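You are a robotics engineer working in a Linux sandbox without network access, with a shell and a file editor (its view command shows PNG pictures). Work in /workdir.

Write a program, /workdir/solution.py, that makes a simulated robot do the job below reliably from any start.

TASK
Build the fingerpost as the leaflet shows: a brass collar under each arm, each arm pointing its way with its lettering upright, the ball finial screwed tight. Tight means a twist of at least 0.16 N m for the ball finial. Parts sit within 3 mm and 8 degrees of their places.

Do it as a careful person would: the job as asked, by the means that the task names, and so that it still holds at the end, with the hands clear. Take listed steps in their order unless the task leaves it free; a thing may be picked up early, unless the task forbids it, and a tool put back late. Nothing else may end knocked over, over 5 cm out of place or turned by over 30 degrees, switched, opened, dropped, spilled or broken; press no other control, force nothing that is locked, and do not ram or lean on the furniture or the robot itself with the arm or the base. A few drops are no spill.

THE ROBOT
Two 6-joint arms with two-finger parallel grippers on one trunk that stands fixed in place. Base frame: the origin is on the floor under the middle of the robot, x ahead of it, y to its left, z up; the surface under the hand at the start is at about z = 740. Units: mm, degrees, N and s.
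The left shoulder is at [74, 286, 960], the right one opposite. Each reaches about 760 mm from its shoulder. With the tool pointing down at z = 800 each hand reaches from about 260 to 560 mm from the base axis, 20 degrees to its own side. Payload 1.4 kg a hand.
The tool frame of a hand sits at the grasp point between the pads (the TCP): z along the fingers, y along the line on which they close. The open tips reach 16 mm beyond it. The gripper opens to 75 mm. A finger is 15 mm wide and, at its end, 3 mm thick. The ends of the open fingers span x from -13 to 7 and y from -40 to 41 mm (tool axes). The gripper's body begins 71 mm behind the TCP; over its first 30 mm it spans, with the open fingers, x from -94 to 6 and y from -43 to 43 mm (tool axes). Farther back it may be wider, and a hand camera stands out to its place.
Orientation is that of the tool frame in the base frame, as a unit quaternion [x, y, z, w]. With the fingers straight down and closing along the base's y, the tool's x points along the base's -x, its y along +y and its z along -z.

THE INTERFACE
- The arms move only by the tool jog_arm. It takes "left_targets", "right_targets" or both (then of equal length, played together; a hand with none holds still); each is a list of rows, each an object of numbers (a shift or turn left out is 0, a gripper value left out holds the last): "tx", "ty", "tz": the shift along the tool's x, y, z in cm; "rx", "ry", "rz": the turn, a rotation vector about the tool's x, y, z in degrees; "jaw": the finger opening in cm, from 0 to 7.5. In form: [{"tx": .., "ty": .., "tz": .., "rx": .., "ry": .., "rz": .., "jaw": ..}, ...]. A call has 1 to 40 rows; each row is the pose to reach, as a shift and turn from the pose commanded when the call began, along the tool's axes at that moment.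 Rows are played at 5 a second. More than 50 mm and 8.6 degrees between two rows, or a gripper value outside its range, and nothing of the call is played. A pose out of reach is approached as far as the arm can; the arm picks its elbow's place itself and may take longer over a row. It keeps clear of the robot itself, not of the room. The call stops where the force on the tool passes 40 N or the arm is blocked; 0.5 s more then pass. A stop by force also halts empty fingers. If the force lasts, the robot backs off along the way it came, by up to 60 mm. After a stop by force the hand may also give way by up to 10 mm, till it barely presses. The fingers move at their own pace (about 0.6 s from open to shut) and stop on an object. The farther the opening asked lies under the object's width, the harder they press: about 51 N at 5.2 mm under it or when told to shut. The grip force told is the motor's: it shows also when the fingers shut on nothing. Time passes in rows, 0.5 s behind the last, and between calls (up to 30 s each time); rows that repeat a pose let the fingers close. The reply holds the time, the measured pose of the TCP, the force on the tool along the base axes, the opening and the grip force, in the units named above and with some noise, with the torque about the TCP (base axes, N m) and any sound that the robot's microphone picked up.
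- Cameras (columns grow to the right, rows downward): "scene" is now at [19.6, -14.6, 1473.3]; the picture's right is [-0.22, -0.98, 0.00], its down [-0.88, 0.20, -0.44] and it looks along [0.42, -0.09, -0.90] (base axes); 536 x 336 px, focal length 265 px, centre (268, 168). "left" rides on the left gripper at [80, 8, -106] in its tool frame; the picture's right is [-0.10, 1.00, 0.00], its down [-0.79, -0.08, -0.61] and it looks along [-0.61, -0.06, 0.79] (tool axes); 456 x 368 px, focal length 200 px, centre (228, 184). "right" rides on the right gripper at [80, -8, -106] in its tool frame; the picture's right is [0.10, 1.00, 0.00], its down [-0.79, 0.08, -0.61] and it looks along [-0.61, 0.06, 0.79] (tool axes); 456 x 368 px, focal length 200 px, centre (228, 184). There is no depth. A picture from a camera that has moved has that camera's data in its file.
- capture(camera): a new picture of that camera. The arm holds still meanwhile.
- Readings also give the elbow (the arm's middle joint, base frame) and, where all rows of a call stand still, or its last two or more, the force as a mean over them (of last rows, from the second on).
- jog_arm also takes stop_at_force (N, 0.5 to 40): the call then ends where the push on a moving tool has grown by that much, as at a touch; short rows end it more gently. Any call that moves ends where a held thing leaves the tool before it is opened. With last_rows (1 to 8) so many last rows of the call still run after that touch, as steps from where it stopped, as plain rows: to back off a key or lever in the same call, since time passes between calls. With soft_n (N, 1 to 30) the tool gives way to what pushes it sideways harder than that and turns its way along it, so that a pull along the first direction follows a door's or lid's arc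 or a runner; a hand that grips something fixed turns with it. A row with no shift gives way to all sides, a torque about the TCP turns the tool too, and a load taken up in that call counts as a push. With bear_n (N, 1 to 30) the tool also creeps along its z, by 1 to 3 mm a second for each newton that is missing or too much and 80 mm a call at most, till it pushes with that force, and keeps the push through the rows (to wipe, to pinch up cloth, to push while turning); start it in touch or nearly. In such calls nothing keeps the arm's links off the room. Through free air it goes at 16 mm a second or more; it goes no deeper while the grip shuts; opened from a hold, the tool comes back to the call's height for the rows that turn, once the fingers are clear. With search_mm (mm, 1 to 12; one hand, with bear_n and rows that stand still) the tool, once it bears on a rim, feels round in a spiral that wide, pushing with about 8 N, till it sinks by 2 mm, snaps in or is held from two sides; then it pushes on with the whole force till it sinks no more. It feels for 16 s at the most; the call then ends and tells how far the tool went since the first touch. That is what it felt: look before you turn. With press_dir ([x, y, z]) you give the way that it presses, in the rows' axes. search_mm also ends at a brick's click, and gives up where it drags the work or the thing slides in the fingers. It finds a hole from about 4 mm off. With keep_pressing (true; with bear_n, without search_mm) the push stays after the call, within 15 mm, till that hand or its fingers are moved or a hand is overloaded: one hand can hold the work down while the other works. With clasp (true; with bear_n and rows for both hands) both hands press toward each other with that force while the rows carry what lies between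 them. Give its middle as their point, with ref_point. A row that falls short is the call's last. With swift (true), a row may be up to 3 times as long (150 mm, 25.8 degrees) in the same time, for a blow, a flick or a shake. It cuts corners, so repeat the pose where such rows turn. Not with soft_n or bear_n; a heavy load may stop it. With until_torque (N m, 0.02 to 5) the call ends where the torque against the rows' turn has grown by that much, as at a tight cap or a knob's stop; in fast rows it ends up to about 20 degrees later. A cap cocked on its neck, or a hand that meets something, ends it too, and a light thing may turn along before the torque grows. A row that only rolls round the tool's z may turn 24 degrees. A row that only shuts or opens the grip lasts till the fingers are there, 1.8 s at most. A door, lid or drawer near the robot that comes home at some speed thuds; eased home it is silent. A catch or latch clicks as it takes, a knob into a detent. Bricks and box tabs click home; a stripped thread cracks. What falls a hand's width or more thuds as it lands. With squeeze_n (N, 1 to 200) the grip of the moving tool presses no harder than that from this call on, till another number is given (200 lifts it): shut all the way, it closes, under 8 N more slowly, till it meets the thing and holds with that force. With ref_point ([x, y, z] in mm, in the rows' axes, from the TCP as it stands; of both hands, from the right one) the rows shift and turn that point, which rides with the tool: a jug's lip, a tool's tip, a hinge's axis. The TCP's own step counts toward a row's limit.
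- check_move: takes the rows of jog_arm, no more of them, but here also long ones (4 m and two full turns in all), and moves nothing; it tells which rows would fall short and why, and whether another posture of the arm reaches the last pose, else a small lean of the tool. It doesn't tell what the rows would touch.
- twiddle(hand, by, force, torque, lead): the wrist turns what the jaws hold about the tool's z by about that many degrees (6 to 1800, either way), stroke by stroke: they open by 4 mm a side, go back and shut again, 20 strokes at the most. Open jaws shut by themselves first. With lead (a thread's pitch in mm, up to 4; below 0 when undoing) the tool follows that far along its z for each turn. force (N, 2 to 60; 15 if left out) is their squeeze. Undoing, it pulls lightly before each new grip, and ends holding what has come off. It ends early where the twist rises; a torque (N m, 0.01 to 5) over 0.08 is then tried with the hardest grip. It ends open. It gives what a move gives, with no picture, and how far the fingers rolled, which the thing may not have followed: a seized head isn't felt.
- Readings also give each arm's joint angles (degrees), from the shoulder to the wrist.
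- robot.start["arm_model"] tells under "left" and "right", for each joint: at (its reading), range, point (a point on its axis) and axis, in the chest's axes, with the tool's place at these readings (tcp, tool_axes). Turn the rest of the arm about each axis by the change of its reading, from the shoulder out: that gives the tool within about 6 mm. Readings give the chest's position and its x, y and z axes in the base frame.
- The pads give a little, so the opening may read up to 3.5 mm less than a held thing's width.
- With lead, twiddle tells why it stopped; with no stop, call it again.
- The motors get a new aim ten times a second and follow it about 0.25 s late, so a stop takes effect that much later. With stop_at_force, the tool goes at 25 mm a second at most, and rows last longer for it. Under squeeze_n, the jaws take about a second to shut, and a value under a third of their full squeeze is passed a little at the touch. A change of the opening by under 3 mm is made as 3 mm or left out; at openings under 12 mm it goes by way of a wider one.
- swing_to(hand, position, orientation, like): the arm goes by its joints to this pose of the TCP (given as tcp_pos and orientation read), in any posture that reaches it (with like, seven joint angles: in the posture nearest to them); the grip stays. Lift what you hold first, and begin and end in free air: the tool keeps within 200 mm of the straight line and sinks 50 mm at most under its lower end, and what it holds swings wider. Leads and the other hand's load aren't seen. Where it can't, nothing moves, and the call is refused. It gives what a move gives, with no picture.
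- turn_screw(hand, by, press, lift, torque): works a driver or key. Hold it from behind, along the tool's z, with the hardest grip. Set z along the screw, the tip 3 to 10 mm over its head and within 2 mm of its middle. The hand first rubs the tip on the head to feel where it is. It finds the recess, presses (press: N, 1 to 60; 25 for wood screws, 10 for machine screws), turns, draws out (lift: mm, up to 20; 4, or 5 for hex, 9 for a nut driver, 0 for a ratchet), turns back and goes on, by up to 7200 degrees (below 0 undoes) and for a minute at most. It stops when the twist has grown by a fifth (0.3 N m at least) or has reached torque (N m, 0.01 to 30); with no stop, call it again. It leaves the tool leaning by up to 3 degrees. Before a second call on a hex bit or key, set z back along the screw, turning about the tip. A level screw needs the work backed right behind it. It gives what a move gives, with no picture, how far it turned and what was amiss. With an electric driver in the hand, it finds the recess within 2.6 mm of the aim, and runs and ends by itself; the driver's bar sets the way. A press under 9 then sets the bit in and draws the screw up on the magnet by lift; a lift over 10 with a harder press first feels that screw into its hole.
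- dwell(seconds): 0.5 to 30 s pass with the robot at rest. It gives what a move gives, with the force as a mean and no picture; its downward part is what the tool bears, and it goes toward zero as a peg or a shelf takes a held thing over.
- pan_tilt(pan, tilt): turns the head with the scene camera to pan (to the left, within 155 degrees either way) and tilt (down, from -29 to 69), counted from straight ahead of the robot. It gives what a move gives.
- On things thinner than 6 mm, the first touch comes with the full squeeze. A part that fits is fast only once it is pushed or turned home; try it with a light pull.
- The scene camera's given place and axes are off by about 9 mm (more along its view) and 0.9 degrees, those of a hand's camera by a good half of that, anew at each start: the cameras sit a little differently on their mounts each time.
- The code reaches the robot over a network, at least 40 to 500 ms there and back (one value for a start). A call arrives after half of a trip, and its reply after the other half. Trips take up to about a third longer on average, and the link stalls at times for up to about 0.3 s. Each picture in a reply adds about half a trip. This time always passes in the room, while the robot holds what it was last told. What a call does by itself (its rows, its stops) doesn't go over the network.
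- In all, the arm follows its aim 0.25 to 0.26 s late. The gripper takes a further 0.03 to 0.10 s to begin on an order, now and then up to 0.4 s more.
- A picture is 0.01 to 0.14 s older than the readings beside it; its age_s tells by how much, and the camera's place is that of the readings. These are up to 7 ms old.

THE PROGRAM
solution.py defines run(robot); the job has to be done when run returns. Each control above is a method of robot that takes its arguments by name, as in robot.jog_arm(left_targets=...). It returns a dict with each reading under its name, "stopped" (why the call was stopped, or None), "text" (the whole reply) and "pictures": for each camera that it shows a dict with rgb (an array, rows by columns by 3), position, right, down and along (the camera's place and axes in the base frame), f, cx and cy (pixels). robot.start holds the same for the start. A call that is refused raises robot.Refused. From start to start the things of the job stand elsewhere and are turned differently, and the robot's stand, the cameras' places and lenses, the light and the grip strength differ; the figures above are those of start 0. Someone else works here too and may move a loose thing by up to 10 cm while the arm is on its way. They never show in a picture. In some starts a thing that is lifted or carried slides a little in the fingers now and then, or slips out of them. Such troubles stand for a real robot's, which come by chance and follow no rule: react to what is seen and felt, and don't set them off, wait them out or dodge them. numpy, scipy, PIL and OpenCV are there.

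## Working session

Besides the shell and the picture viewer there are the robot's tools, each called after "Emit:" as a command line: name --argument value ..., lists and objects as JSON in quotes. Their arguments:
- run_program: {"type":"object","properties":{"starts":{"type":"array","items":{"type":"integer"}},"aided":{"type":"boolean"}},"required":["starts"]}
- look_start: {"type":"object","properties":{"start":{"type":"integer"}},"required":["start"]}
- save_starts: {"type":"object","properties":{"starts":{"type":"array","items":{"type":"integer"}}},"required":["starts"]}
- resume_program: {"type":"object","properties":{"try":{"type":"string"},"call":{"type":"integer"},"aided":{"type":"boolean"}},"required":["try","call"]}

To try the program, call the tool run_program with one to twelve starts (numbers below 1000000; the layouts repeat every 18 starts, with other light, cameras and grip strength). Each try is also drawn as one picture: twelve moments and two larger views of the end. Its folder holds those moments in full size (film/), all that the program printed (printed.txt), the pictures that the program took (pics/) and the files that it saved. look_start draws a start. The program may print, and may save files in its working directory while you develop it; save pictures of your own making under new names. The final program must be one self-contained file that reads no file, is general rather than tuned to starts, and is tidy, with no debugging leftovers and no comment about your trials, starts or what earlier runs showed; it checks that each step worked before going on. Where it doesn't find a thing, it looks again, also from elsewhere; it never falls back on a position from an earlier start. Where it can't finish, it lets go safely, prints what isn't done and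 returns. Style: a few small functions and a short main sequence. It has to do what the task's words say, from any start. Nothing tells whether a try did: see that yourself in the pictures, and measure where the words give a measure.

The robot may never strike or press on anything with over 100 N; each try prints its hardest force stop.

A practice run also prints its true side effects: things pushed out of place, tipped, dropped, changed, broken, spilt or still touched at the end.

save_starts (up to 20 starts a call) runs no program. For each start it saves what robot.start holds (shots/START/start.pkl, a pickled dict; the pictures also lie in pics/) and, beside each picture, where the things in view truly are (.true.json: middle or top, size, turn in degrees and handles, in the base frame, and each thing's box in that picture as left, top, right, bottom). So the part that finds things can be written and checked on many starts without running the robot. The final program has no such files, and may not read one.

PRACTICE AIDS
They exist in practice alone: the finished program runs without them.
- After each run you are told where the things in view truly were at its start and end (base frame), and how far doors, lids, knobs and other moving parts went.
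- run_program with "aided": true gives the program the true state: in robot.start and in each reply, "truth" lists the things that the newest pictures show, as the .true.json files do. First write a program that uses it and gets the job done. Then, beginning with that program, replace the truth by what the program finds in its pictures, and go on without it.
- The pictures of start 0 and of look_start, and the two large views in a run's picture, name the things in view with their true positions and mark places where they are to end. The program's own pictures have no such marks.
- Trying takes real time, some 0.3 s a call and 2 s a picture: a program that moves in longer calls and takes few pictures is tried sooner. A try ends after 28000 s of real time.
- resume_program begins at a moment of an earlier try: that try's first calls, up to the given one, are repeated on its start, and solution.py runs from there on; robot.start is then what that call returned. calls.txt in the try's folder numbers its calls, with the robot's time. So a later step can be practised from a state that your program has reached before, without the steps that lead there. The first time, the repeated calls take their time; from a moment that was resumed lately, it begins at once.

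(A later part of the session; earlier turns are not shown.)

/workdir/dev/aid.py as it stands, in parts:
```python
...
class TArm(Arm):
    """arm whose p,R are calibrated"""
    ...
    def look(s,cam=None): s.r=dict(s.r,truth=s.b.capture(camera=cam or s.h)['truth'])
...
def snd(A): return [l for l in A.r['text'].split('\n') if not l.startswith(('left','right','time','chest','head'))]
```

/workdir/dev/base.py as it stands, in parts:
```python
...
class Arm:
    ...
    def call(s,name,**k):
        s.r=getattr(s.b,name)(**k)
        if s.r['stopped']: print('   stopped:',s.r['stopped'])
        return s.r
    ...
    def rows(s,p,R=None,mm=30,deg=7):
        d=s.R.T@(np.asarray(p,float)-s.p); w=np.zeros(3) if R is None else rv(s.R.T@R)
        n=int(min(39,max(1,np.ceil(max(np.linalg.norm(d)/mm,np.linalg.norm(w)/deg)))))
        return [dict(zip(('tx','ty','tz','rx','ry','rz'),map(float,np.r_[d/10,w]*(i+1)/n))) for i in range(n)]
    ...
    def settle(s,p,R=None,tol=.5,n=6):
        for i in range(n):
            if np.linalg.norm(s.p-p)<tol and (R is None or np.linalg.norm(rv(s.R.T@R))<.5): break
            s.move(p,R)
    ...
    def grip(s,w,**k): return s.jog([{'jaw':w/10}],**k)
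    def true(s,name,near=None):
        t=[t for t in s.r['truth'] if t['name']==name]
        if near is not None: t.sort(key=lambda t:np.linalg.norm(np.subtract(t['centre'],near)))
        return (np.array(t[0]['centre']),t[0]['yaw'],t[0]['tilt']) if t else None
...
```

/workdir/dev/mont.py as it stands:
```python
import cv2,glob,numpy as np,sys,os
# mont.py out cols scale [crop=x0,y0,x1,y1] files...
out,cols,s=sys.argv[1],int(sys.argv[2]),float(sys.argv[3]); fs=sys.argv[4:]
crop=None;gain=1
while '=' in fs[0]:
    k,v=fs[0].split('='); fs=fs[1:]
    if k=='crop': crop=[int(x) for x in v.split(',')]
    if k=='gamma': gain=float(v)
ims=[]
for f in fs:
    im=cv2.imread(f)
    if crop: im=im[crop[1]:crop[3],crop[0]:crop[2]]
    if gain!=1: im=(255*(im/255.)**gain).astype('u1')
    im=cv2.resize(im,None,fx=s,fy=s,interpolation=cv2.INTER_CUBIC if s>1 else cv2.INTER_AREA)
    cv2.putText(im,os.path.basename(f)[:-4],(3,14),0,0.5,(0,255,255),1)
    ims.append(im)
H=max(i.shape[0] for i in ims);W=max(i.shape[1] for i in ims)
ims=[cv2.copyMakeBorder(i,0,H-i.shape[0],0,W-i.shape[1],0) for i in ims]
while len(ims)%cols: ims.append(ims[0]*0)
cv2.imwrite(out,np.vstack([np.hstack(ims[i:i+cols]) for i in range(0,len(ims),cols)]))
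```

Emit:
resume_program --try "runs/011_start0" --call 290 --aided true

```text
start 0: the program ran to its end; ended at 348 s after 64 calls; force stops 0; side effects: fp finial is still touched; picture: runs/012_start0/film.png
truly, at the start (base frame, mm): iron signpost foot middle [417.0, -120.0, 762.0], turned 105.0 degrees; square post middle [388.0, -340.0, 758.0], turned 90.0 degrees; brass collar middle [491.0, -276.0, 746.0], turned 131.0 degrees; blue sign arm middle [436.0, 268.0, 757.0], turned -94.0 degrees; brass collar middle [298.0, -470.0, 750.0], turned 90.0 degrees; yellow sign arm middle [263.0, 279.0, 757.0], turned -94.0 degrees; brass collar middle [388.0, -410.0, 750.0], turned 90.0 degrees; green sign arm middle [646.0, 355.0, 753.0], turned 60.0 degrees; brass collar middle [388.0, -470.0, 750.0], turned 90.0 degrees; red sign arm middle [321.0, 275.0, 757.0], turned -94.0 degrees; brass collar middle [495.0, -374.0, 750.0], turned -175.0 degrees; white sign arm middle [379.0, 271.0, 757.0], turned -94.0 degrees; ball finial middle [514.0, -483.0, 759.0], turned 48.0 degrees; collar tray middle [388.0, -405.0, 746.0], turned -90.0 degrees; sign arm tray middle [379.0, 270.0, 746.0], turned -94.0 degrees; fingerpost leaflet middle [701.0, -101.0, 873.0], turned -98.0 degrees
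truly, at the end (base frame, mm): iron signpost foot middle [369.0, -1.0, 762.0], turned 152.0 degrees; square post middle [369.0, -1.0, 869.0], turned 152.0 degrees; brass collar middle [491.0, -276.0, 746.0], turned 131.0 degrees; blue sign arm middle [317.0, 27.0, 807.0], turned 152.0 degrees; brass collar middle [298.0, -470.0, 750.0], turned 90.0 degrees; yellow sign arm middle [263.0, 279.0, 757.0], turned -94.0 degrees; green sign arm middle [646.0, 355.0, 753.0], turned 60.0 degrees; brass collar middle [388.0, -470.0, 750.0], turned 90.0 degrees; red sign arm middle [321.0, 275.0, 757.0], turned -94.0 degrees; brass collar middle [495.0, -374.0, 750.0], turned -175.0 degrees; white sign arm middle [379.0, 271.0, 757.0], turned -94.0 degrees; ball finial middle [368.0, -1.0, 1002.0], turned 151.0 degrees; sign arm tray middle [379.0, 270.0, 746.0], turned -94.0 degrees; fingerpost leaflet middle [701.0, -101.0, 873.0], turned -98.0 degrees
[ 506.4 -475.8  760.3] [ 0.  -0.8 -1. ]
30.0 [ 506.3 -476.   760.7] (array([ 516., -481.,  759.]), 46.0, 80)
(array([ 513., -481.,  813.]), 46.0, 80)
[ 311.7 -191.2  796.9] (array([ 310., -192.,  786.]), 97.0, 1) (array([23.9, 57. , 80.2, 79. , -0.7, -0.9]), np.float64(431.93688488350114))
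[ 311.  -190.7  792.4] [-1.4  0.5  0.7] (array([ 310., -192.,  783.]), 97.0, 1)
[ 311.  -190.5  786.3] [-3.6 -1.2  0.1] (array([ 310., -191.,  777.]), 97.0, 1)
[ 311.4 -190.2  780.4] [-1.7 -0.4  1. ] (array([ 311., -191.,  771.]), 97.0, 1)
[ 310.8 -189.7  773.8] [-0.6 -0.5  0.1] (array([ 311., -191.,  764.]), 97.0, 1)
[ 310.6 -189.7  770.8] [ 0.3 -0.2  2.5] (array([ 311., -191.,  761.]), 97.0, 1)
(array([ 311., -191.,  761.]), 97.0, 0)
30.0 [ 308.3 -192.7  767. ] (array([ 311., -192.,  761.]), 97.0, 0)
(array([ 367.,    0., 1032.]), 152.0, 1)
down [ 373.7   -0.4 1015. ] [5.4 4.4 2.9] (array([ 370.,    1., 1009.]), 151.0, 0) (array([370.,  -1., 869.]), 152.0, 0) []
down [ 373.8   -0.9 1010.4] [2.9 1.9 0.9] (array([ 370.,    0., 1004.]), 151.0, 0) (array([370.,  -1., 869.]), 152.0, 0) []
down [ 373.4   -0.6 1008.1] [3.  2.5 3.1] (array([ 370.,    0., 1002.]), 151.0, 0) (array([370.,   0., 869.]), 152.0, 0) []
down [ 372.7   -0.7 1008.1] [3.  2.5 3.6] (array([ 369.,    0., 1002.]), 151.0, 0) (array([369.,  -1., 869.]), 152.0, 0) []
down [ 372.8   -1.2 1007.8] [3.7 3.  4.7] (array([ 369.,    0., 1002.]), 151.0, 0) (array([369.,  -1., 869.]), 152.0, 0) []
down [ 371.3   -1.8 1007.7] [1.7 1.6 4.9] (array([ 368.,   -1., 1002.]), 151.0, 1) (array([369.,  -1., 869.]), 152.0, 0) []
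```

```bash
cd /workdir; f=($(ls runs/012_start0/pics/*.png)); echo ${#f[@]}; python dev/mont.py dev/v.png 4 1.5 gamma=0.7 crop=100,40,356,260 ${f[@]: -8}; tail -1 runs/012_start0/calls.txt; head -3 runs/012_start0/printed.txt
```

```text
10
354 348.0 s capture
[ 506.4 -475.8  760.3] [ 0.  -0.8 -1. ]
30.0 [ 506.3 -476.   760.7] (array([ 516., -481.,  759.]), 46.0, 80)
(array([ 513., -481.,  813.]), 46.0, 80)
```

View /workdir/dev/v.png

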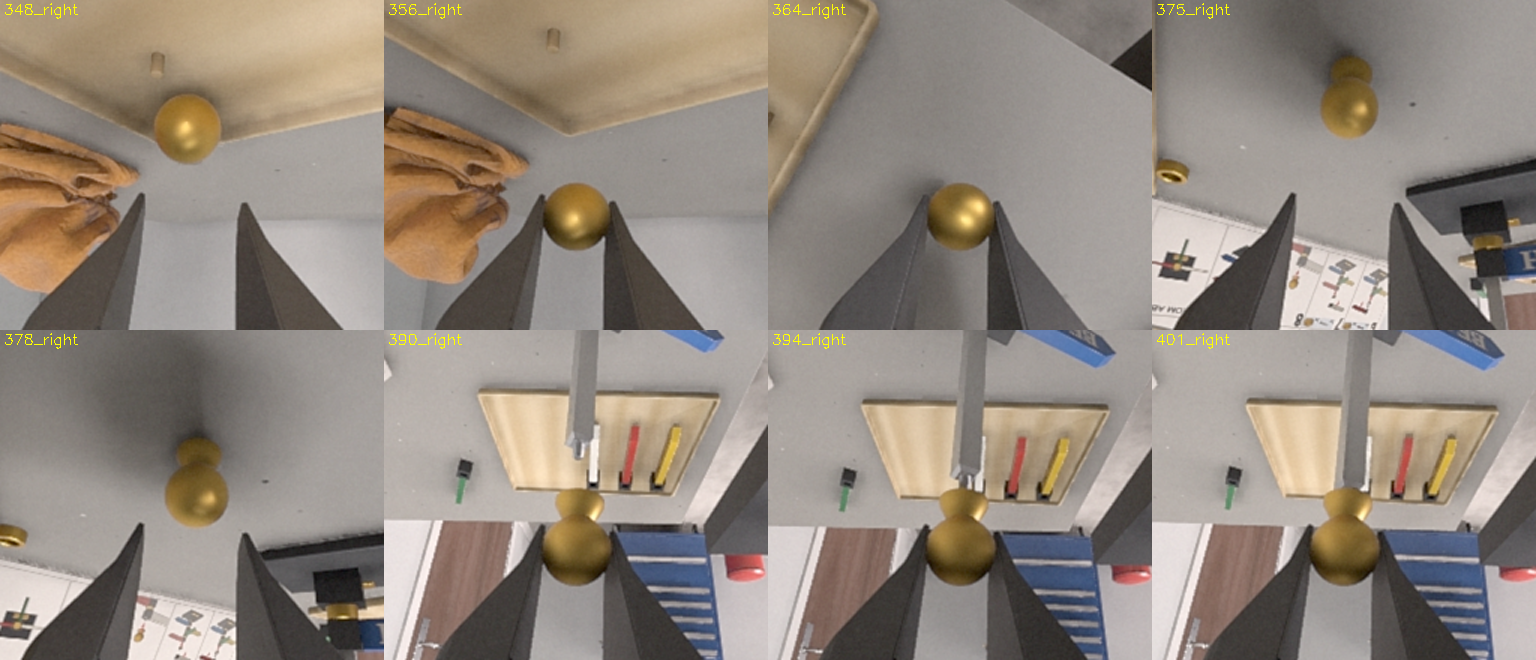

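```bash
cd /workdir; ls; ls dev runs; cat dev/base.py; cat dev/aid.py; cat solution.py
```

```text
dev
pics
runs
shots
solution.py
start0
dev:
__pycache__
aid.py
base.py
cal.pkl
cal1.py
cal2.py
cal3.py
cal4.py
lay.py
m0.png
m1.png
mont.py
t.py
v.png
v2.png
v3.png
vis0.py

runs:
002_start1
003_start0
004_start0
005_start0
005_start22
005_start4
006_start0
007_start0
008_start0
009_start0
010_start0
011_start0
012_start0
import numpy as np, pickle, time, json
from scipy.spatial.transform import Rotation as Rot
DOWN=np.diag([-1.,1,-1])
def Rz(a): return Rot.from_euler('z',a,degrees=True).as_matrix()
def Ry(a): return Rot.from_euler('y',a,degrees=True).as_matrix()
def Rx(a): return Rot.from_euler('x',a,degrees=True).as_matrix()
def rv(R): return np.degrees(Rot.from_matrix(R).as_rotvec())
def rm(v): return Rot.from_rotvec(np.radians(v)).as_matrix()
def pose(r,h): return np.array(r[h+'_tcp_pos'],float),Rot.from_quat(r[h+'_orientation']).as_matrix()
def ik(h,p,R):
    s=1 if h=='left' else -1
    W=np.asarray(p)+R@[-44.2,0,-166.3]-[60,300*s,960]
    az=np.arctan2(W[1],W[0]); u=np.array([np.cos(az),np.sin(az),0]); n=np.array([-u[1],u[0],0])
    z=R[:,2]; side=np.arcsin(z@n); pitch=np.arctan2(z@u,z[2])%(2*np.pi)
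    a=np.array([np.hypot(W[0],W[1])-20-74*np.sin(pitch),W[2]-74*np.cos(pitch)]); d=np.hypot(*a)
    if d>516: return None
    j2=np.arctan2(a[0],a[1])-np.arccos((264**2+d*d-252.2**2)/(2*264*d))
    bend=np.pi-np.arccos((264**2+252.2**2-d*d)/(2*264*252.2))
    x0=u*np.cos(pitch)-np.array([0,0,1])*np.sin(pitch)
    j6=np.arctan2(np.cross(x0,R[:,0])@z,x0@R[:,0])
    q=np.degrees([az,j2,bend,pitch-j2-bend,side,j6]); q[2]+=13.77; q[3]-=13.77
    return q,d
def ok(h,p,R):
    k=ik(h,p,R)
    return k is not None and k[1]<508 and abs(k[0][3])<85 and abs(k[0][4])<85 and abs(k[0][5])<115
class Arm:
    def __init__(s,robot,h): s.b,s.h,s.r=robot,h,robot.start
    def call(s,name,**k):
        s.r=getattr(s.b,name)(**k)
        if s.r['stopped']: print('   stopped:',s.r['stopped'])
        return s.r
    @property
    def p(s): return pose(s.r,s.h)[0]
    @property
    def R(s): return pose(s.r,s.h)[1]
    @property
    def F(s): return np.array(s.r[s.h+'_contact_force'])
    @property
    def w(s): return s.r[s.h+'_gripper_width']
    def jog(s,rows,**k): return s.call('jog_arm',**{s.h+'_targets':rows},**k)
    def rows(s,p,R=None,mm=30,deg=7):
        d=s.R.T@(np.asarray(p,float)-s.p); w=np.zeros(3) if R is None else rv(s.R.T@R)
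        n=int(min(39,max(1,np.ceil(max(np.linalg.norm(d)/mm,np.linalg.norm(w)/deg)))))
        return [dict(zip(('tx','ty','tz','rx','ry','rz'),map(float,np.r_[d/10,w]*(i+1)/n))) for i in range(n)]
    def move(s,p,R=None,mm=30,deg=7,**k): return s.jog(s.rows(p,R,mm,deg),**k)
    def settle(s,p,R=None,tol=.5,n=6):
        for i in range(n):
            if np.linalg.norm(s.p-p)<tol and (R is None or np.linalg.norm(rv(s.R.T@R))<.5): break
            s.move(p,R)
    def swing(s,p,R): return s.call('swing_to',hand=s.h,position=[float(v) for v in p],orientation=Rot.from_matrix(R).as_quat().tolist())
    def grip(s,w,**k): return s.jog([{'jaw':w/10}],**k)
    def true(s,name,near=None):
        t=[t for t in s.r['truth'] if t['name']==name]
        if near is not None: t.sort(key=lambda t:np.linalg.norm(np.subtract(t['centre'],near)))
        return (np.array(t[0]['centre']),t[0]['yaw'],t[0]['tilt']) if t else None
np.set_printoptions(precision=1,suppress=True,linewidth=200)
from cal4 import *
CAL=pickle.load(open('/workdir/dev/cal.pkl','rb'))
class TArm(Arm):
    """arm whose p,R are calibrated"""
    def __init__(s,robot,h,start=0): super().__init__(robot,h); s.x=CAL[(start,h)]
    @property
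    def p(s): return corr(s.h,s.x,*pose(s.r,s.h))[0]
    @property
    def R(s): return corr(s.h,s.x,*pose(s.r,s.h))[1]
    def look(s,cam=None): s.r=dict(s.r,truth=s.b.capture(camera=cam or s.h)['truth'])
    def go(s,p,R,n=2):
        s.move(p,R); s.settle(np.array(p,float),R,1.0,n)
    def spiral(s,push,rad,turns=3,n=30,yaw=0):
        rows=[]; R=s.R
        for i in range(n):
            a=2*np.pi*turns*i/n; r=rad*min(1,(i+1)/n*1.5)
            d=R.T@[r*np.cos(a),r*np.sin(a),-push*min(1,(i+1)/4)]; w=R.T@[0,0,yaw*np.sin(a*.61)]
            rows.append(dict(zip(('tx','ty','tz','rx','ry','rz'),map(float,np.r_[d/10,w]))))
        rows.append(dict(zip(('tx','ty','tz'),map(float,R.T@[0,0,-push/10]))))
        return s.jog(rows)
def snd(A): return [l for l in A.r['text'].split('\n') if not l.startswith(('left','right','time','chest','head'))]
import sys; sys.path.insert(0,'/workdir/dev')
from aid import *
def run(robot):
    L,A=TArm(robot,'left'),TArm(robot,'right'); N='square post'; B='ball finial'
    L.call('dwell',seconds=.5); L.go([280,380,1020],Ry(-20)@DOWN); A.r=L.r
    f=np.array([370,-1,974.])
    R=Rz(-42)@Ry(-46)@DOWN; A.go([480,-440,860],R); A.look(); c,yaw,_=A.true(B); ball=c-Rz(yaw-90)@[5,0,-1]; o=R@[-3,0,5]
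    A.grip(46); A.go(ball+[0,0,40]-o,R); A.look(); A.go(ball-o,R,4); print(A.p,A.F); A.grip(0); print(A.w,A.p,A.true(B))
    A.move(A.p+[0,0,60]); A.look(); print(A.true(B))
    R=Rz(25)@Ry(36)@DOWN; o=R@[-3,0,5]; s=np.array([310,-190,766.])
    A.go([400,-300,850],Rz(0)@DOWN); A.go(s-o+[0,0,25],R); A.look(); print(A.p,A.true(B),ik('right',A.p,A.R))
    for k in range(5): A.move(A.p+[0,0,-6]); print(A.p,A.F,A.true(B))
    A.grip(46); print(A.true(B)); A.move(A.p+[0,0,70]); R=Rz(25)@Ry(-30)@DOWN; A.go(s+[0,0,70],R); A.look(); c,_,t=A.true(B)
    if t>5: return
    o=R@[-3,0,3]; ball=c+[0,0,5]; A.go(ball-o+[0,0,30],R); A.look(); A.go(ball-o,R,4); A.grip(0); print(A.w,A.p,A.true(B))
    A.go([310,-150,1030],R); R=Rz(80)@Ry(-30)@DOWN; A.go(f+[0,0,65],R); A.look(); print(A.true(B))
    A.settle(A.p+f+[0,0,10+21+5]-A.true(B)[0],R,.7,4); A.look()
    for k in range(6):
        A.move(A.p+[0,0,-4]); print('down',A.p,A.F,A.true(B),A.true(N),snd(A))
    A.look()
```

```bash
cd /workdir; cat dev/vis0.py; cat dev/cal3.py; cat dev/cal4.py; cat dev/cal1.py; cat dev/mont.py
```

```text
from base import *
import cv2
from scipy.optimize import least_squares
import os; GAM=float(os.environ.get('GAM',1))
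class View:
    def __init__(s,pic):
        M=np.array([pic['right'],pic['down'],pic['along']],float).T; u,_,v=np.linalg.svd(M)
        s.R,s.p=u@v,np.array(pic['position'],float); s.f=pic['f']; s.c=np.array([pic['cx'],pic['cy']])-0.5
        s.rgb=np.asarray(pic['rgb']); s.img=cv2.GaussianBlur((s.rgb.astype('f4')/255+.01)**GAM,(0,0),0.6); s.free=None; s.k=0
    def px(s,P,R=None,p=None):
        Q=(P-(s.p if p is None else p))@(s.R if R is None else R); x=Q[...,:2]/np.maximum(Q[...,2:],1)
        return s.c+s.f*x*(1+s.k*(x*x).sum(-1,keepdims=True))
def prism(poly,z0,z1,R=np.eye(3),p=0,hole=False):
    """edges (a,b,n1,n2) and planes of a convex prism with ccw outline poly"""
    poly=np.array(poly,float); n=len(poly); E=[];N=[]
    for i in range(n):
        d=poly[(i+1)%n]-poly[i]; N.append(np.r_[d[1],-d[0],0]/np.hypot(*d))
    up=np.array([0,0,1.])
    for i in range(n):
        a,b=poly[i],poly[(i+1)%n]
        if hole: E.append((np.r_[a,z1],np.r_[b,z1],up,up)); continue
        E+= [(np.r_[a,z1],np.r_[b,z1],up,N[i]),(np.r_[a,z0],np.r_[b,z0],-up,N[i]),(np.r_[a,z0],np.r_[a,z1],N[i-1],N[i])]
    E=np.array(E)@R.T; E[:,:2]+=p
    if hole: return E,None
    PN=np.array(N+[up,-up]); PP=np.array([np.r_[a,0] for a in poly]+[up*z1,up*z0])@R.T+p; PN=PN@R.T
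    return E,(PN,(PN*PP).sum(1))
def rect(a,b,x=0,y=0): return [(x+a/2,y+b/2),(x-a/2,y+b/2),(x-a/2,y-b/2),(x+a/2,y-b/2)]
def circ(r,n=24): a=np.arange(n)*2*np.pi/n; return np.c_[np.cos(a),np.sin(a)]*r*(1+(np.pi/n)**2/3)
def samples(parts,v,step=3):
    """indices (edge, fraction) of the visible sample points"""
    E=np.vstack([e for e,_ in parts])
    f1=((v.p-E[:,0])*E[:,2]).sum(1)>0; f2=((v.p-E[:,0])*E[:,3]).sum(1)>0
    smooth=((E[:,2]*E[:,3]).sum(1)>0.9)&~(np.abs(E[:,2]-E[:,3]).sum(1)<1e-9)
    vis=np.where(smooth,f1^f2,f1|f2)
    L=np.minimum(np.linalg.norm(v.px(E[:,0])-v.px(E[:,1]),axis=1),400)
    n=np.where(vis,np.maximum(1,(L/step).astype(int)),0)
    i=np.repeat(np.arange(len(E)),n); t=np.concatenate([(np.arange(k)+1)/(k+1) for k in n])
    P=E[i,0]+(E[i,1]-E[i,0])*t[:,None]; u=v.px(P); H,W=v.rgb.shape[:2]
    ok=(u[:,0]>3)&(u[:,0]<W-4)&(u[:,1]>3)&(u[:,1]<H-4)&((P-v.p)@v.R[:,2]>20)
    if v.free is not None: ok&=v.free[np.clip(u[:,1].astype(int),0,H-1),np.clip(u[:,0].astype(int),0,W-1)]
    D=v.p-P; D/=np.linalg.norm(D,axis=1)[:,None]
    for _,pl in parts:
        if pl is None: continue
        a=D@pl[0].T; b=pl[1]-0.15-P@pl[0].T; a=np.where(abs(a)<1e-9,1e-9,a); s=b/a
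        lo=np.where(a<0,s,0).max(1); hi=np.where(a>0,s,1e9).min(1); ok&=~(lo<hi)
    return i[ok],t[ok]
def points(parts,i,t):
    E=np.vstack([e for e,_ in parts]); d=E[i,1]-E[i,0]
    return E[i,0]+d*t[:,None],d/np.linalg.norm(d,axis=1)[:,None]
def profile(v,P,T,r):
    u=v.px(P); t=v.px(P+T*.3)-u; t/=np.linalg.norm(t,axis=1)[:,None]+1e-9; n=np.c_[-t[:,1],t[:,0]]
    o=np.arange(-r-1,r+1.01,.5); g=0
    for k in (-1,0,1):
        q=(u+k*t)[:,None]+n[:,None]*o[None,:,None]
        g=g+cv2.remap(v.img,q[...,0].astype('f4'),q[...,1].astype('f4'),cv2.INTER_CUBIC,borderMode=cv2.BORDER_REPLICATE)/3
    return u,n,o[1:-1],np.linalg.norm(g[:,2:]-g[:,:-2],axis=2)
def match(v,P,T,r):
    u,n,o,m=profile(v,P,T,r)
    a,b,c=m[:,:-2],m[:,1:-1],m[:,2:]; o=o[1:-1]
    sc=np.where((b>=a)&(b>=c)&(b>0.02),np.sqrt(b)*np.exp(-.5*(o/(r*.7))**2),0); j=sc.argmax(1); k=np.arange(len(j))
    a,b,c=a[k,j],b[k,j],c[k,j]; d=o[j]+.25*(a-c)/np.minimum(a-2*b+c,-1e-6)
    return u+n*d[:,None],n,np.where(sc[k,j]>0,np.minimum(b/.08,1),0)
def align(v,P,T,r):
    gx=cv2.Sobel(v.img,cv2.CV_32F,1,0)/4; gy=cv2.Sobel(v.img,cv2.CV_32F,0,1)/4
    u=v.px(P); t=v.px(P+T*.3)-u; b=np.round(np.arctan2(t[:,1],t[:,0])/np.pi*8).astype(int)%8; S=0
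    for k in range(8):
        a=k*np.pi/8; m=np.linalg.norm(-np.sin(a)*gx+np.cos(a)*gy,axis=2)-np.linalg.norm(np.cos(a)*gx+np.sin(a)*gy,axis=2)
        m=np.pad(cv2.GaussianBlur(np.clip(m,0,.15),(0,0),1.5),r+1)
        for x,y in np.round(u[b==k]).astype(int): S=S+m[y+1:y+2*r+2,x+1:x+2*r+2]
    y,x=np.unravel_index(S.argmax(),S.shape); return np.array([x-r,y-r])
def draw(v,P,s=2,col=(0,255,0),im=None):
    if im is None: im=cv2.resize((255*(v.rgb[...,::-1]/255.)**.7).astype('u1'),None,fx=s,fy=s,interpolation=cv2.INTER_CUBIC)
    for x,y in (v.px(P)+.5)*s-.5: cv2.circle(im,(int(round(x)),int(round(y))),0 if s<3 else 1,col,-1)
    return im
from cal1 import *
def chain(q):
    # q: az,j2,j3,j4,side,j6 in degrees (convention of ik)
    R=Rz(q[0]); P=[np.zeros(3)]; A=[R[:,2]]
    p=R@[20,0,0]; P.append(p); A.append(R[:,1]); R=R@Ry(q[1]); p=p+R@[0,0,264]; P.append(p); A.append(R[:,1])
    R=R@Ry(q[2]-13.77); p=p+R@[0,0,252.2]; P.append(p); A.append(R[:,1]); R=R@Ry(q[3]+13.77); p=p+R@[0,0,74]; P.append(p); A.append(-R[:,0])
    R=R@Rx(-q[4]); P.append(p); A.append(R[:,2]); R=R@Rz(q[5]); p=p+R@[44.2,0,166.3]
    return np.array(P),np.array(A),p,R
def feats(q):
    P,A,p,R=chain(q); J=np.c_[A,np.cross(A,p-P)*np.pi/180]
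    com=[(1.2,(P[1]+P[2])/2,2),(1.0,(P[2]+P[3])/2,3),(.45,(P[3]+P[4])/2,4),(.4,P[4],5),(.7,p+R@[-30,0,-90],6)]
    tau=np.array([sum(A[j]@np.cross((c-P[j])/1000,[0,0,-9.81*m]) for m,c,n in com if j<n) for j in range(6)])
    return J,tau,p,R
if __name__=='__main__':
  for run in sys.argv[1:]:
    st,log,tr=load(run); cams=pickle.load(open(run+'/cams2.pkl','rb'))
    for h in('left','right'):
        X=[];Y=[];Wt=[];T=[]
        for k,hh,Rc,pc,C in cams:
            if hh!=h: continue
            v=View(log[k][4]['pictures'][h]); pm,Rm=pose(log[k][3],h); q=ik(h,pm,Rm)[0]; J,tau,p,R=feats(q)
            y=np.r_[rv(Rc@v.R.T),pc-v.p]; lev=v.p-pm
            Jc=np.c_[J[:,:3],J[:,3:]+np.cross(J[:,:3],lev)*np.pi/180].T
            mount=np.block([[Rm,np.zeros((3,3))],[np.zeros((3,3)),Rm]])
            B=np.block([[Rc,np.zeros((3,3))],[np.zeros((3,3)),np.eye(3)]]); Cw=B@C@B.T*1+np.diag([.05]*3+[.3]*3)**2
            L=np.linalg.cholesky(np.linalg.inv(Cw)).T
            X.append(np.c_[Jc,mount,(Jc*tau)[:,1:],(Jc*np.tanh(tau/.05))[:,3:],Jc*np.radians(q-[0,25,85,65,0,0]),np.eye(6)]);Y.append(y);Wt.append(L);T.append(tau)
        X,Y,Wt=map(np.array,(X,Y,Wt))
        for name,use in(('off',range(12)),('off+comp',range(17)),('+back',range(20)),('comp+scale',list(range(17))+list(range(20,26))),('comp+base',list(range(17))+list(range(26,32)))):
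            use=list(use); sg=np.r_[[3]*6,[.5]*3,[4]*3,[3]*5,[2]*3,[3]*6,[1]*3,[5]*3][use]
            A=(Wt@X[:,:,use]).reshape(-1,len(use)); b=(Wt@Y[...,None]).ravel()
            x=np.linalg.solve(A.T@A+np.diag(1/sg**2),A.T@b); r=Y-X[:,:,use]@x
            print(run[-7:],h,name,'chi %.2f'%np.sqrt(np.mean((A@x-b)**2)),'rms',np.round(r.std(0),1),'\n     ',np.round(x[:6],1),np.round(x[6:12],1),np.round(x[12:],2))
from cal3 import *
def corr(h,x,pm,Rm):
    J,tau,p,R=feats(ik(h,pm,Rm)[0]); d=J.T@(x[:6]+np.r_[0,0,0,x[15:18]]*tau)
    return pm+d[3:]+x[6:9],rm(d[:3])@Rm
def fitcal(run,h):
    st,log,tr=load(run); cams=[c for c in pickle.load(open(run+'/cams2.pkl','rb')) if c[1]==h]
    data=[(View(log[c[0]][4]['pictures'][h]),pose(log[c[0]][3],h),c) for c in cams]
    def f(x,raw=False):
        out=[]
        for v,(pm,Rm),(k,_,Rc,pc,C) in data:
            p,R=corr(h,x,pm,Rm); Rp=R@rm(x[9:12])@Rm.T@v.R; pp=p+R@(Rm.T@(v.p-pm)+x[12:15])
            e=np.r_[rv(Rp.T@Rc),pc-pp]; L=np.linalg.cholesky(np.linalg.inv(C+np.diag([.05]*3+[.3]*3)**2)).T
            out.append(e if raw else L@e)
        return np.array(out) if raw else np.r_[np.ravel(out),x/np.r_[[1,1,1,3,1,3],[8]*3,[.5]*3,[4]*3,[1.5]*3]]
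    x=least_squares(f,np.zeros(18),loss='cauchy',f_scale=1.5).x
    print(run[-7:],h,x.round(1),'mad',np.median(abs(f(x,True)),0).round(2).tolist()); return x
if __name__=='__main__':
    C={(s,h):fitcal(f'../runs/005_start{s}',h) for s in(0,4,22) for h in('left','right')}
    pickle.dump(C,open('cal.pkl','wb'))
    for a in (0,15,25,35,45):
        for x in (343,443,520): k=ik('right',[x,-340,765],Ry(a)@DOWN); print(a,x,k and k[0],k and round(k[1]))
    for az in (0,20,44,61,80):
        k=ik('right',[369,0,830],Rz(az)@Ry(-65)@DOWN); print(az,k and k[0],k and round(k[1]))
from vis0 import *
import sys
D0=dict(pl=120,pt=12,bo=38,bh=44,ho=12.6,hub=24,hh=26,hho=12.6,bt=12,b0=0,b1=26,tip=14,co=13,ci=9,ch=12,pw=12,p0=-115,p1=115)
def world(tr,D):
    out=[]
    for t in tr:
        n=t['name']
        if 'size' not in t: continue
        R=Rz(t['yaw']); p=np.r_[t['centre'][:2],t['foot_top_z'][0]]
        if 'foot' in n: out+=[prism(rect(D['pl'],D['pl']),0,D['pt'],R,p),prism(rect(D['bo'],D['bo']),D['pt'],D['bh'],R,p),prism(rect(D['ho'],D['ho']),0,D['bh'],R,p,True)]
        elif n.endswith('sign arm'):
            b0,b1=D['b0'],D['b1']
            out+=[prism(rect(D['hub'],D['hub'],-59),0,D['hh'],R,p),prism(rect(D['hho'],D['hho'],-59),0,D['hh'],R,p,True),
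              prism([(-47,b0),(71-D['tip'],b0),(71,(b0+b1)/2),(71-D['tip'],b1),(-47,b1)],-D['bt']/2,D['bt']/2,R@Rx(90),p)]
        elif n=='brass collar': out+=[prism(circ(D['co']),0,D['ch'],R,p),prism(circ(D['ci']),0,D['ch'],R,p,True)]
        elif n=='square post': out+=[prism(rect(D['pw'],D['pw']),D['p0'],D['p1'],R@Rx(90),np.array(t['centre']))]
    return out
def finger_free(h):
    m=np.ones((368,456),'u1'); 
    pts=np.array([(40,368),(40,280),(165,155),(180,160),(180,262),(268,262),(268,160),(285,160),(395,280),(395,368)])
    if h=='left': pts[:,1]+=np.array([0,0,5,0,0,0,-8,-8,0,0]); pts[:,0]+=0
    cv2.fillPoly(m,[pts],0); return cv2.erode(m,np.ones((13,13)))>0
def solve(v,parts):
    for it,r in enumerate((35,8,8,5,5,3,2,2)):
        i,t=samples(parts,v); P,T=points(parts,i,t)
        if len(P)<60: return None
        if it==0:
            d=align(v,P,T,r); v.R=v.R@rm(np.degrees([d[1],-d[0],0])/v.f*.8); i,t=samples(parts,v); P,T=points(parts,i,t)
            d=align(v,P,T,12); v.R=v.R@rm(np.degrees([d[1],-d[0],0])/v.f*.8); continue
        q,n,w=match(v,P,T,r)
        f=lambda x:np.r_[w*((v.px(P,v.R@rm(x[:3]),v.p+x[3:])-q)*n).sum(1),x[3:]*.05]
        x=least_squares(f,np.zeros(6),loss='cauchy',f_scale=r/5).x; res=f(x)[:-3]
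        v.R,v.p=v.R@rm(x[:3]),v.p+x[3:]
    return P,np.mean((abs(res)<.7)&(w>.3))
def load(run):
    st,log=pickle.load(open(run+'/log.pkl','rb')); tr={}
    for e in log:
        for t in e[4]['truth']: tr[(t['name'],tuple(t['centre']))]=t
    return st,log,list(tr.values())
if __name__=='__main__':
    st,log,tr=load(sys.argv[1]); parts=world(tr,D0); out=[]
    for k,(h,p,R,r,c) in enumerate(log):
        v=View(c['pictures'][h]); v.free=finger_free(h); R0,p0=v.R,v.p
        s=solve(v,parts)
        if s is None: continue
        pm,Rm=pose(r,h); dR=v.R@R0.T; tcp=v.p+dR@(pm-p0)
        out.append((k,h,v.R,v.p,s[1],len(s[0])))
        if k%4==0: print(k,h,len(s[0]),'%.2f'%s[1],'cmd-read',np.round(pm-p,1),np.round(rv(Rm@R.T),1),'rot(tool)',np.round(Rm.T@rv(dR),1),'tcp err',np.round(tcp-pm,1))
        cv2.imwrite(f'/tmp/o{k:02d}.png',draw(v,s[0]))
    pickle.dump(out,open(sys.argv[1]+'/cams.pkl','wb'))
import cv2,glob,numpy as np,sys,os
# mont.py out cols scale [crop=x0,y0,x1,y1] files...
out,cols,s=sys.argv[1],int(sys.argv[2]),float(sys.argv[3]); fs=sys.argv[4:]
crop=None;gain=1
while '=' in fs[0]:
    k,v=fs[0].split('='); fs=fs[1:]
    if k=='crop': crop=[int(x) for x in v.split(',')]
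    if k=='gamma': gain=float(v)
ims=[]
for f in fs:
    im=cv2.imread(f)
    if crop: im=im[crop[1]:crop[3],crop[0]:crop[2]]
    if gain!=1: im=(255*(im/255.)**gain).astype('u1')
    im=cv2.resize(im,None,fx=s,fy=s,interpolation=cv2.INTER_CUBIC if s>1 else cv2.INTER_AREA)
    cv2.putText(im,os.path.basename(f)[:-4],(3,14),0,0.5,(0,255,255),1)
    ims.append(im)
H=max(i.shape[0] for i in ims);W=max(i.shape[1] for i in ims)
ims=[cv2.copyMakeBorder(i,0,H-i.shape[0],0,W-i.shape[1],0) for i in ims]
while len(ims)%cols: ims.append(ims[0]*0)
cv2.imwrite(out,np.vstack([np.hstack(ims[i:i+cols]) for i in range(0,len(ims),cols)]))
```

```bash
cd /workdir; ls runs/012_start0 runs/012_start0/pics start0/pics; tail -5 runs/012_start0/calls.txt | cut -c1-300; cat shots/0/pics/000_scene.true.json | head -c 5000
```

```text
runs/012_start0:
calls.txt
film
film.png
pics
printed.txt
solution.py

runs/012_start0/pics:
334_left.json
334_left.png
343_right.json
343_right.png
348_right.json
348_right.png
356_right.json
356_right.png
364_right.json
364_right.png
375_right.json
375_right.png
378_right.json
378_right.png
390_right.json
390_right.png
394_right.json
394_right.png
401_right.json
401_right.png

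start0/pics:
000_left.json
000_left.png
000_right.json
000_right.png
000_scene.json
000_scene.png
350 345.6 s jog_arm
351 346.4 s jog_arm
352 347.2 s jog_arm
353 347.9 s jog_arm
354 348.0 s capture
{"time_s": 0.0, "things": [{"name": "iron signpost foot", "centre": [417.0, -120.0, 762.0], "size": [120.0, 120.0, 44.0], "yaw": 105.0, "tilt": 0, "foot_top_z": [740.0, 784.0], "box": [249, 127, 301, 173]}, {"name": "square post", "centre": [388.0, -340.0, 758.0], "size": [12.0, 12.0, 230.0], "yaw": 90.0, "tilt": 90, "foot_top_z": [752.0, 764.0], "box": [334, 113, 362, 177]}, {"name": "brass collar", "centre": [491.0, -276.0, 746.0], "size": [26.0, 26.0, 12.0], "yaw": 131.0, "tilt": 0, "foot_top_z": [740.0, 752.0], "box": [312, 117, 321, 126]}, {"name": "blue sign arm", "centre": [436.0, 268.0, 757.0], "size": [142.0, 24.0, 26.0], "yaw": -94.0, "tilt": 0, "foot_top_z": [744.0, 770.0], "box": [119, 160, 170, 174]}, {"name": "brass collar", "centre": [298.0, -470.0, 750.0], "size": [26.0, 26.0, 12.0], "yaw": 90.0, "tilt": 0, "foot_top_z": [744.0, 756.0], "box": [392, 157, 402, 167]}, {"name": "yellow sign arm", "centre": [263.0, 279.0, 757.0], "size": [142.0, 24.0, 26.0], "yaw": -94.0, "tilt": 0, "foot_top_z": [744.0, 770.0], "box": [113, 217, 169, 233]}, {"name": "brass collar", "centre": [388.0, -410.0, 750.0], "size": [26.0, 26.0, 12.0], "yaw": 90.0, "tilt": 0, "foot_top_z": [744.0, 756.0], "box": [362, 136, 372, 145]}, {"name": "green sign arm", "centre": [646.0, 355.0, 753.0], "size": [142.0, 24.0, 26.0], "yaw": 60.0, "tilt": 0, "foot_top_z": [740.0, 766.0]}, {"name": "brass collar", "centre": [388.0, -470.0, 750.0], "size": [26.0, 26.0, 12.0], "yaw": 90.0, "tilt": 0, "foot_top_z": [744.0, 756.0], "box": [380, 133, 390, 141]}, {"name": "red sign arm", "centre": [321.0, 275.0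, 757.0], "size": [142.0, 24.0, 26.0], "yaw": -94.0, "tilt": 0, "foot_top_z": [744.0, 770.0], "box": [115, 197, 170, 212]}, {"name": "brass collar", "centre": [495.0, -374.0, 750.0], "size": [26.0, 26.0, 12.0], "yaw": -175.0, "tilt": 0, "foot_top_z": [744.0, 756.0]}, {"name": "white sign arm", "centre": [379.0, 271.0, 757.0], "size": [142.0, 24.0, 26.0], "yaw": -94.0, "tilt": 0, "foot_top_z": [744.0, 770.0], "box": [117, 178, 170, 193]}, {"name": "ball finial", "centre": [514.0, -483.0, 759.0], "size": [32.0, 32.0, 42.0], "yaw": 48.0, "tilt": 80, "foot_top_z": [734.0, 783.0], "box": [370, 97, 380, 109]}, {"name": "collar tray", "centre": [388.0, -405.0, 746.0], "size": [230.0, 320.0, 13.0], "yaw": -90.0, "tilt": 0, "foot_top_z": [740.0, 753.0], "box": [316, 95, 416, 196]}, {"name": "sign arm tray", "centre": [379.0, 270.0, 746.0], "size": [230.0, 320.0, 13.0], "yaw": -94.0, "tilt": 0, "foot_top_z": [740.0, 753.0], "box": [99, 135, 188, 247]}, {"name": "fingerpost leaflet", "centre": [701.0, -101.0, 873.0], "size": [420.0, 193.0, 265.0], "yaw": -98.0, "tilt": 0, "foot_top_z": [740.0, 1005.0], "box": [169, 0, 319, 106]}]}
```

View /workdir/start0/pics/000_scene.png

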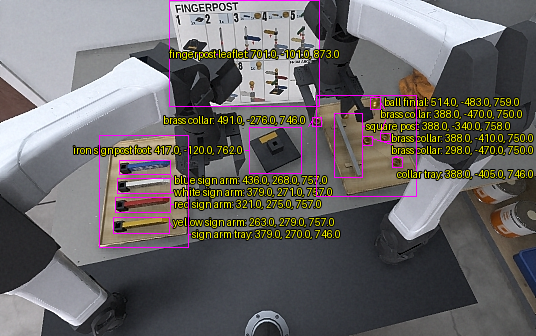

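```bash
cd /workdir; cat > solution.py <<'E'
import sys; sys.path.insert(0,'/workdir/dev')
from aid import *
def turn(A,c,ang,dz=0,**k):
    p,R=A.p,A.R; n=int(np.ceil(abs(ang)/8)); rows=[]
    for i in range(1,n+1):
        Q=Rz(ang*i/n); d=R.T@(c+Q@(p-c)-p+[0,0,dz*min(1,i/2)]); w=rv(R.T@Q@R)
        rows.append(dict(zip(('tx','ty','tz','rx','ry','rz'),map(float,np.r_[d/10,w]))))
    return A.jog(rows,**k)
def run(robot):
    A=TArm(robot,'right'); N='square post'; B='ball finial'; F='iron signpost foot'
    A.call('dwell',seconds=.5); A.look()
    def rep(t): print(t,A.p,A.F,np.round(A.r['right_moment'],2).tolist(),A.w,A.r['right_finger_force'],A.true(B),A.true(N),A.true(F),snd(A))
    rep('start')
    az=80
    for s in range(12):
        c=A.true(B)[0]+[0,0,5]
        for k in range(3):
            turn(A,c,-(az+10)/3,dz=-2 if k==0 else 0); rep('turn')
        A.grip(44); rep('open')
        az=95; R=Rz(az)@Ry(-30)@DOWN; o=R@[-3,0,3]; c=A.true(B)[0]+[0,0,5]
        turn(A,c,105); A.settle(c-o,R,1,3); A.grip(0,squeeze_n=15); rep('shut')
        if s%4==0: A.look()
E
```

```text
(no output)
```

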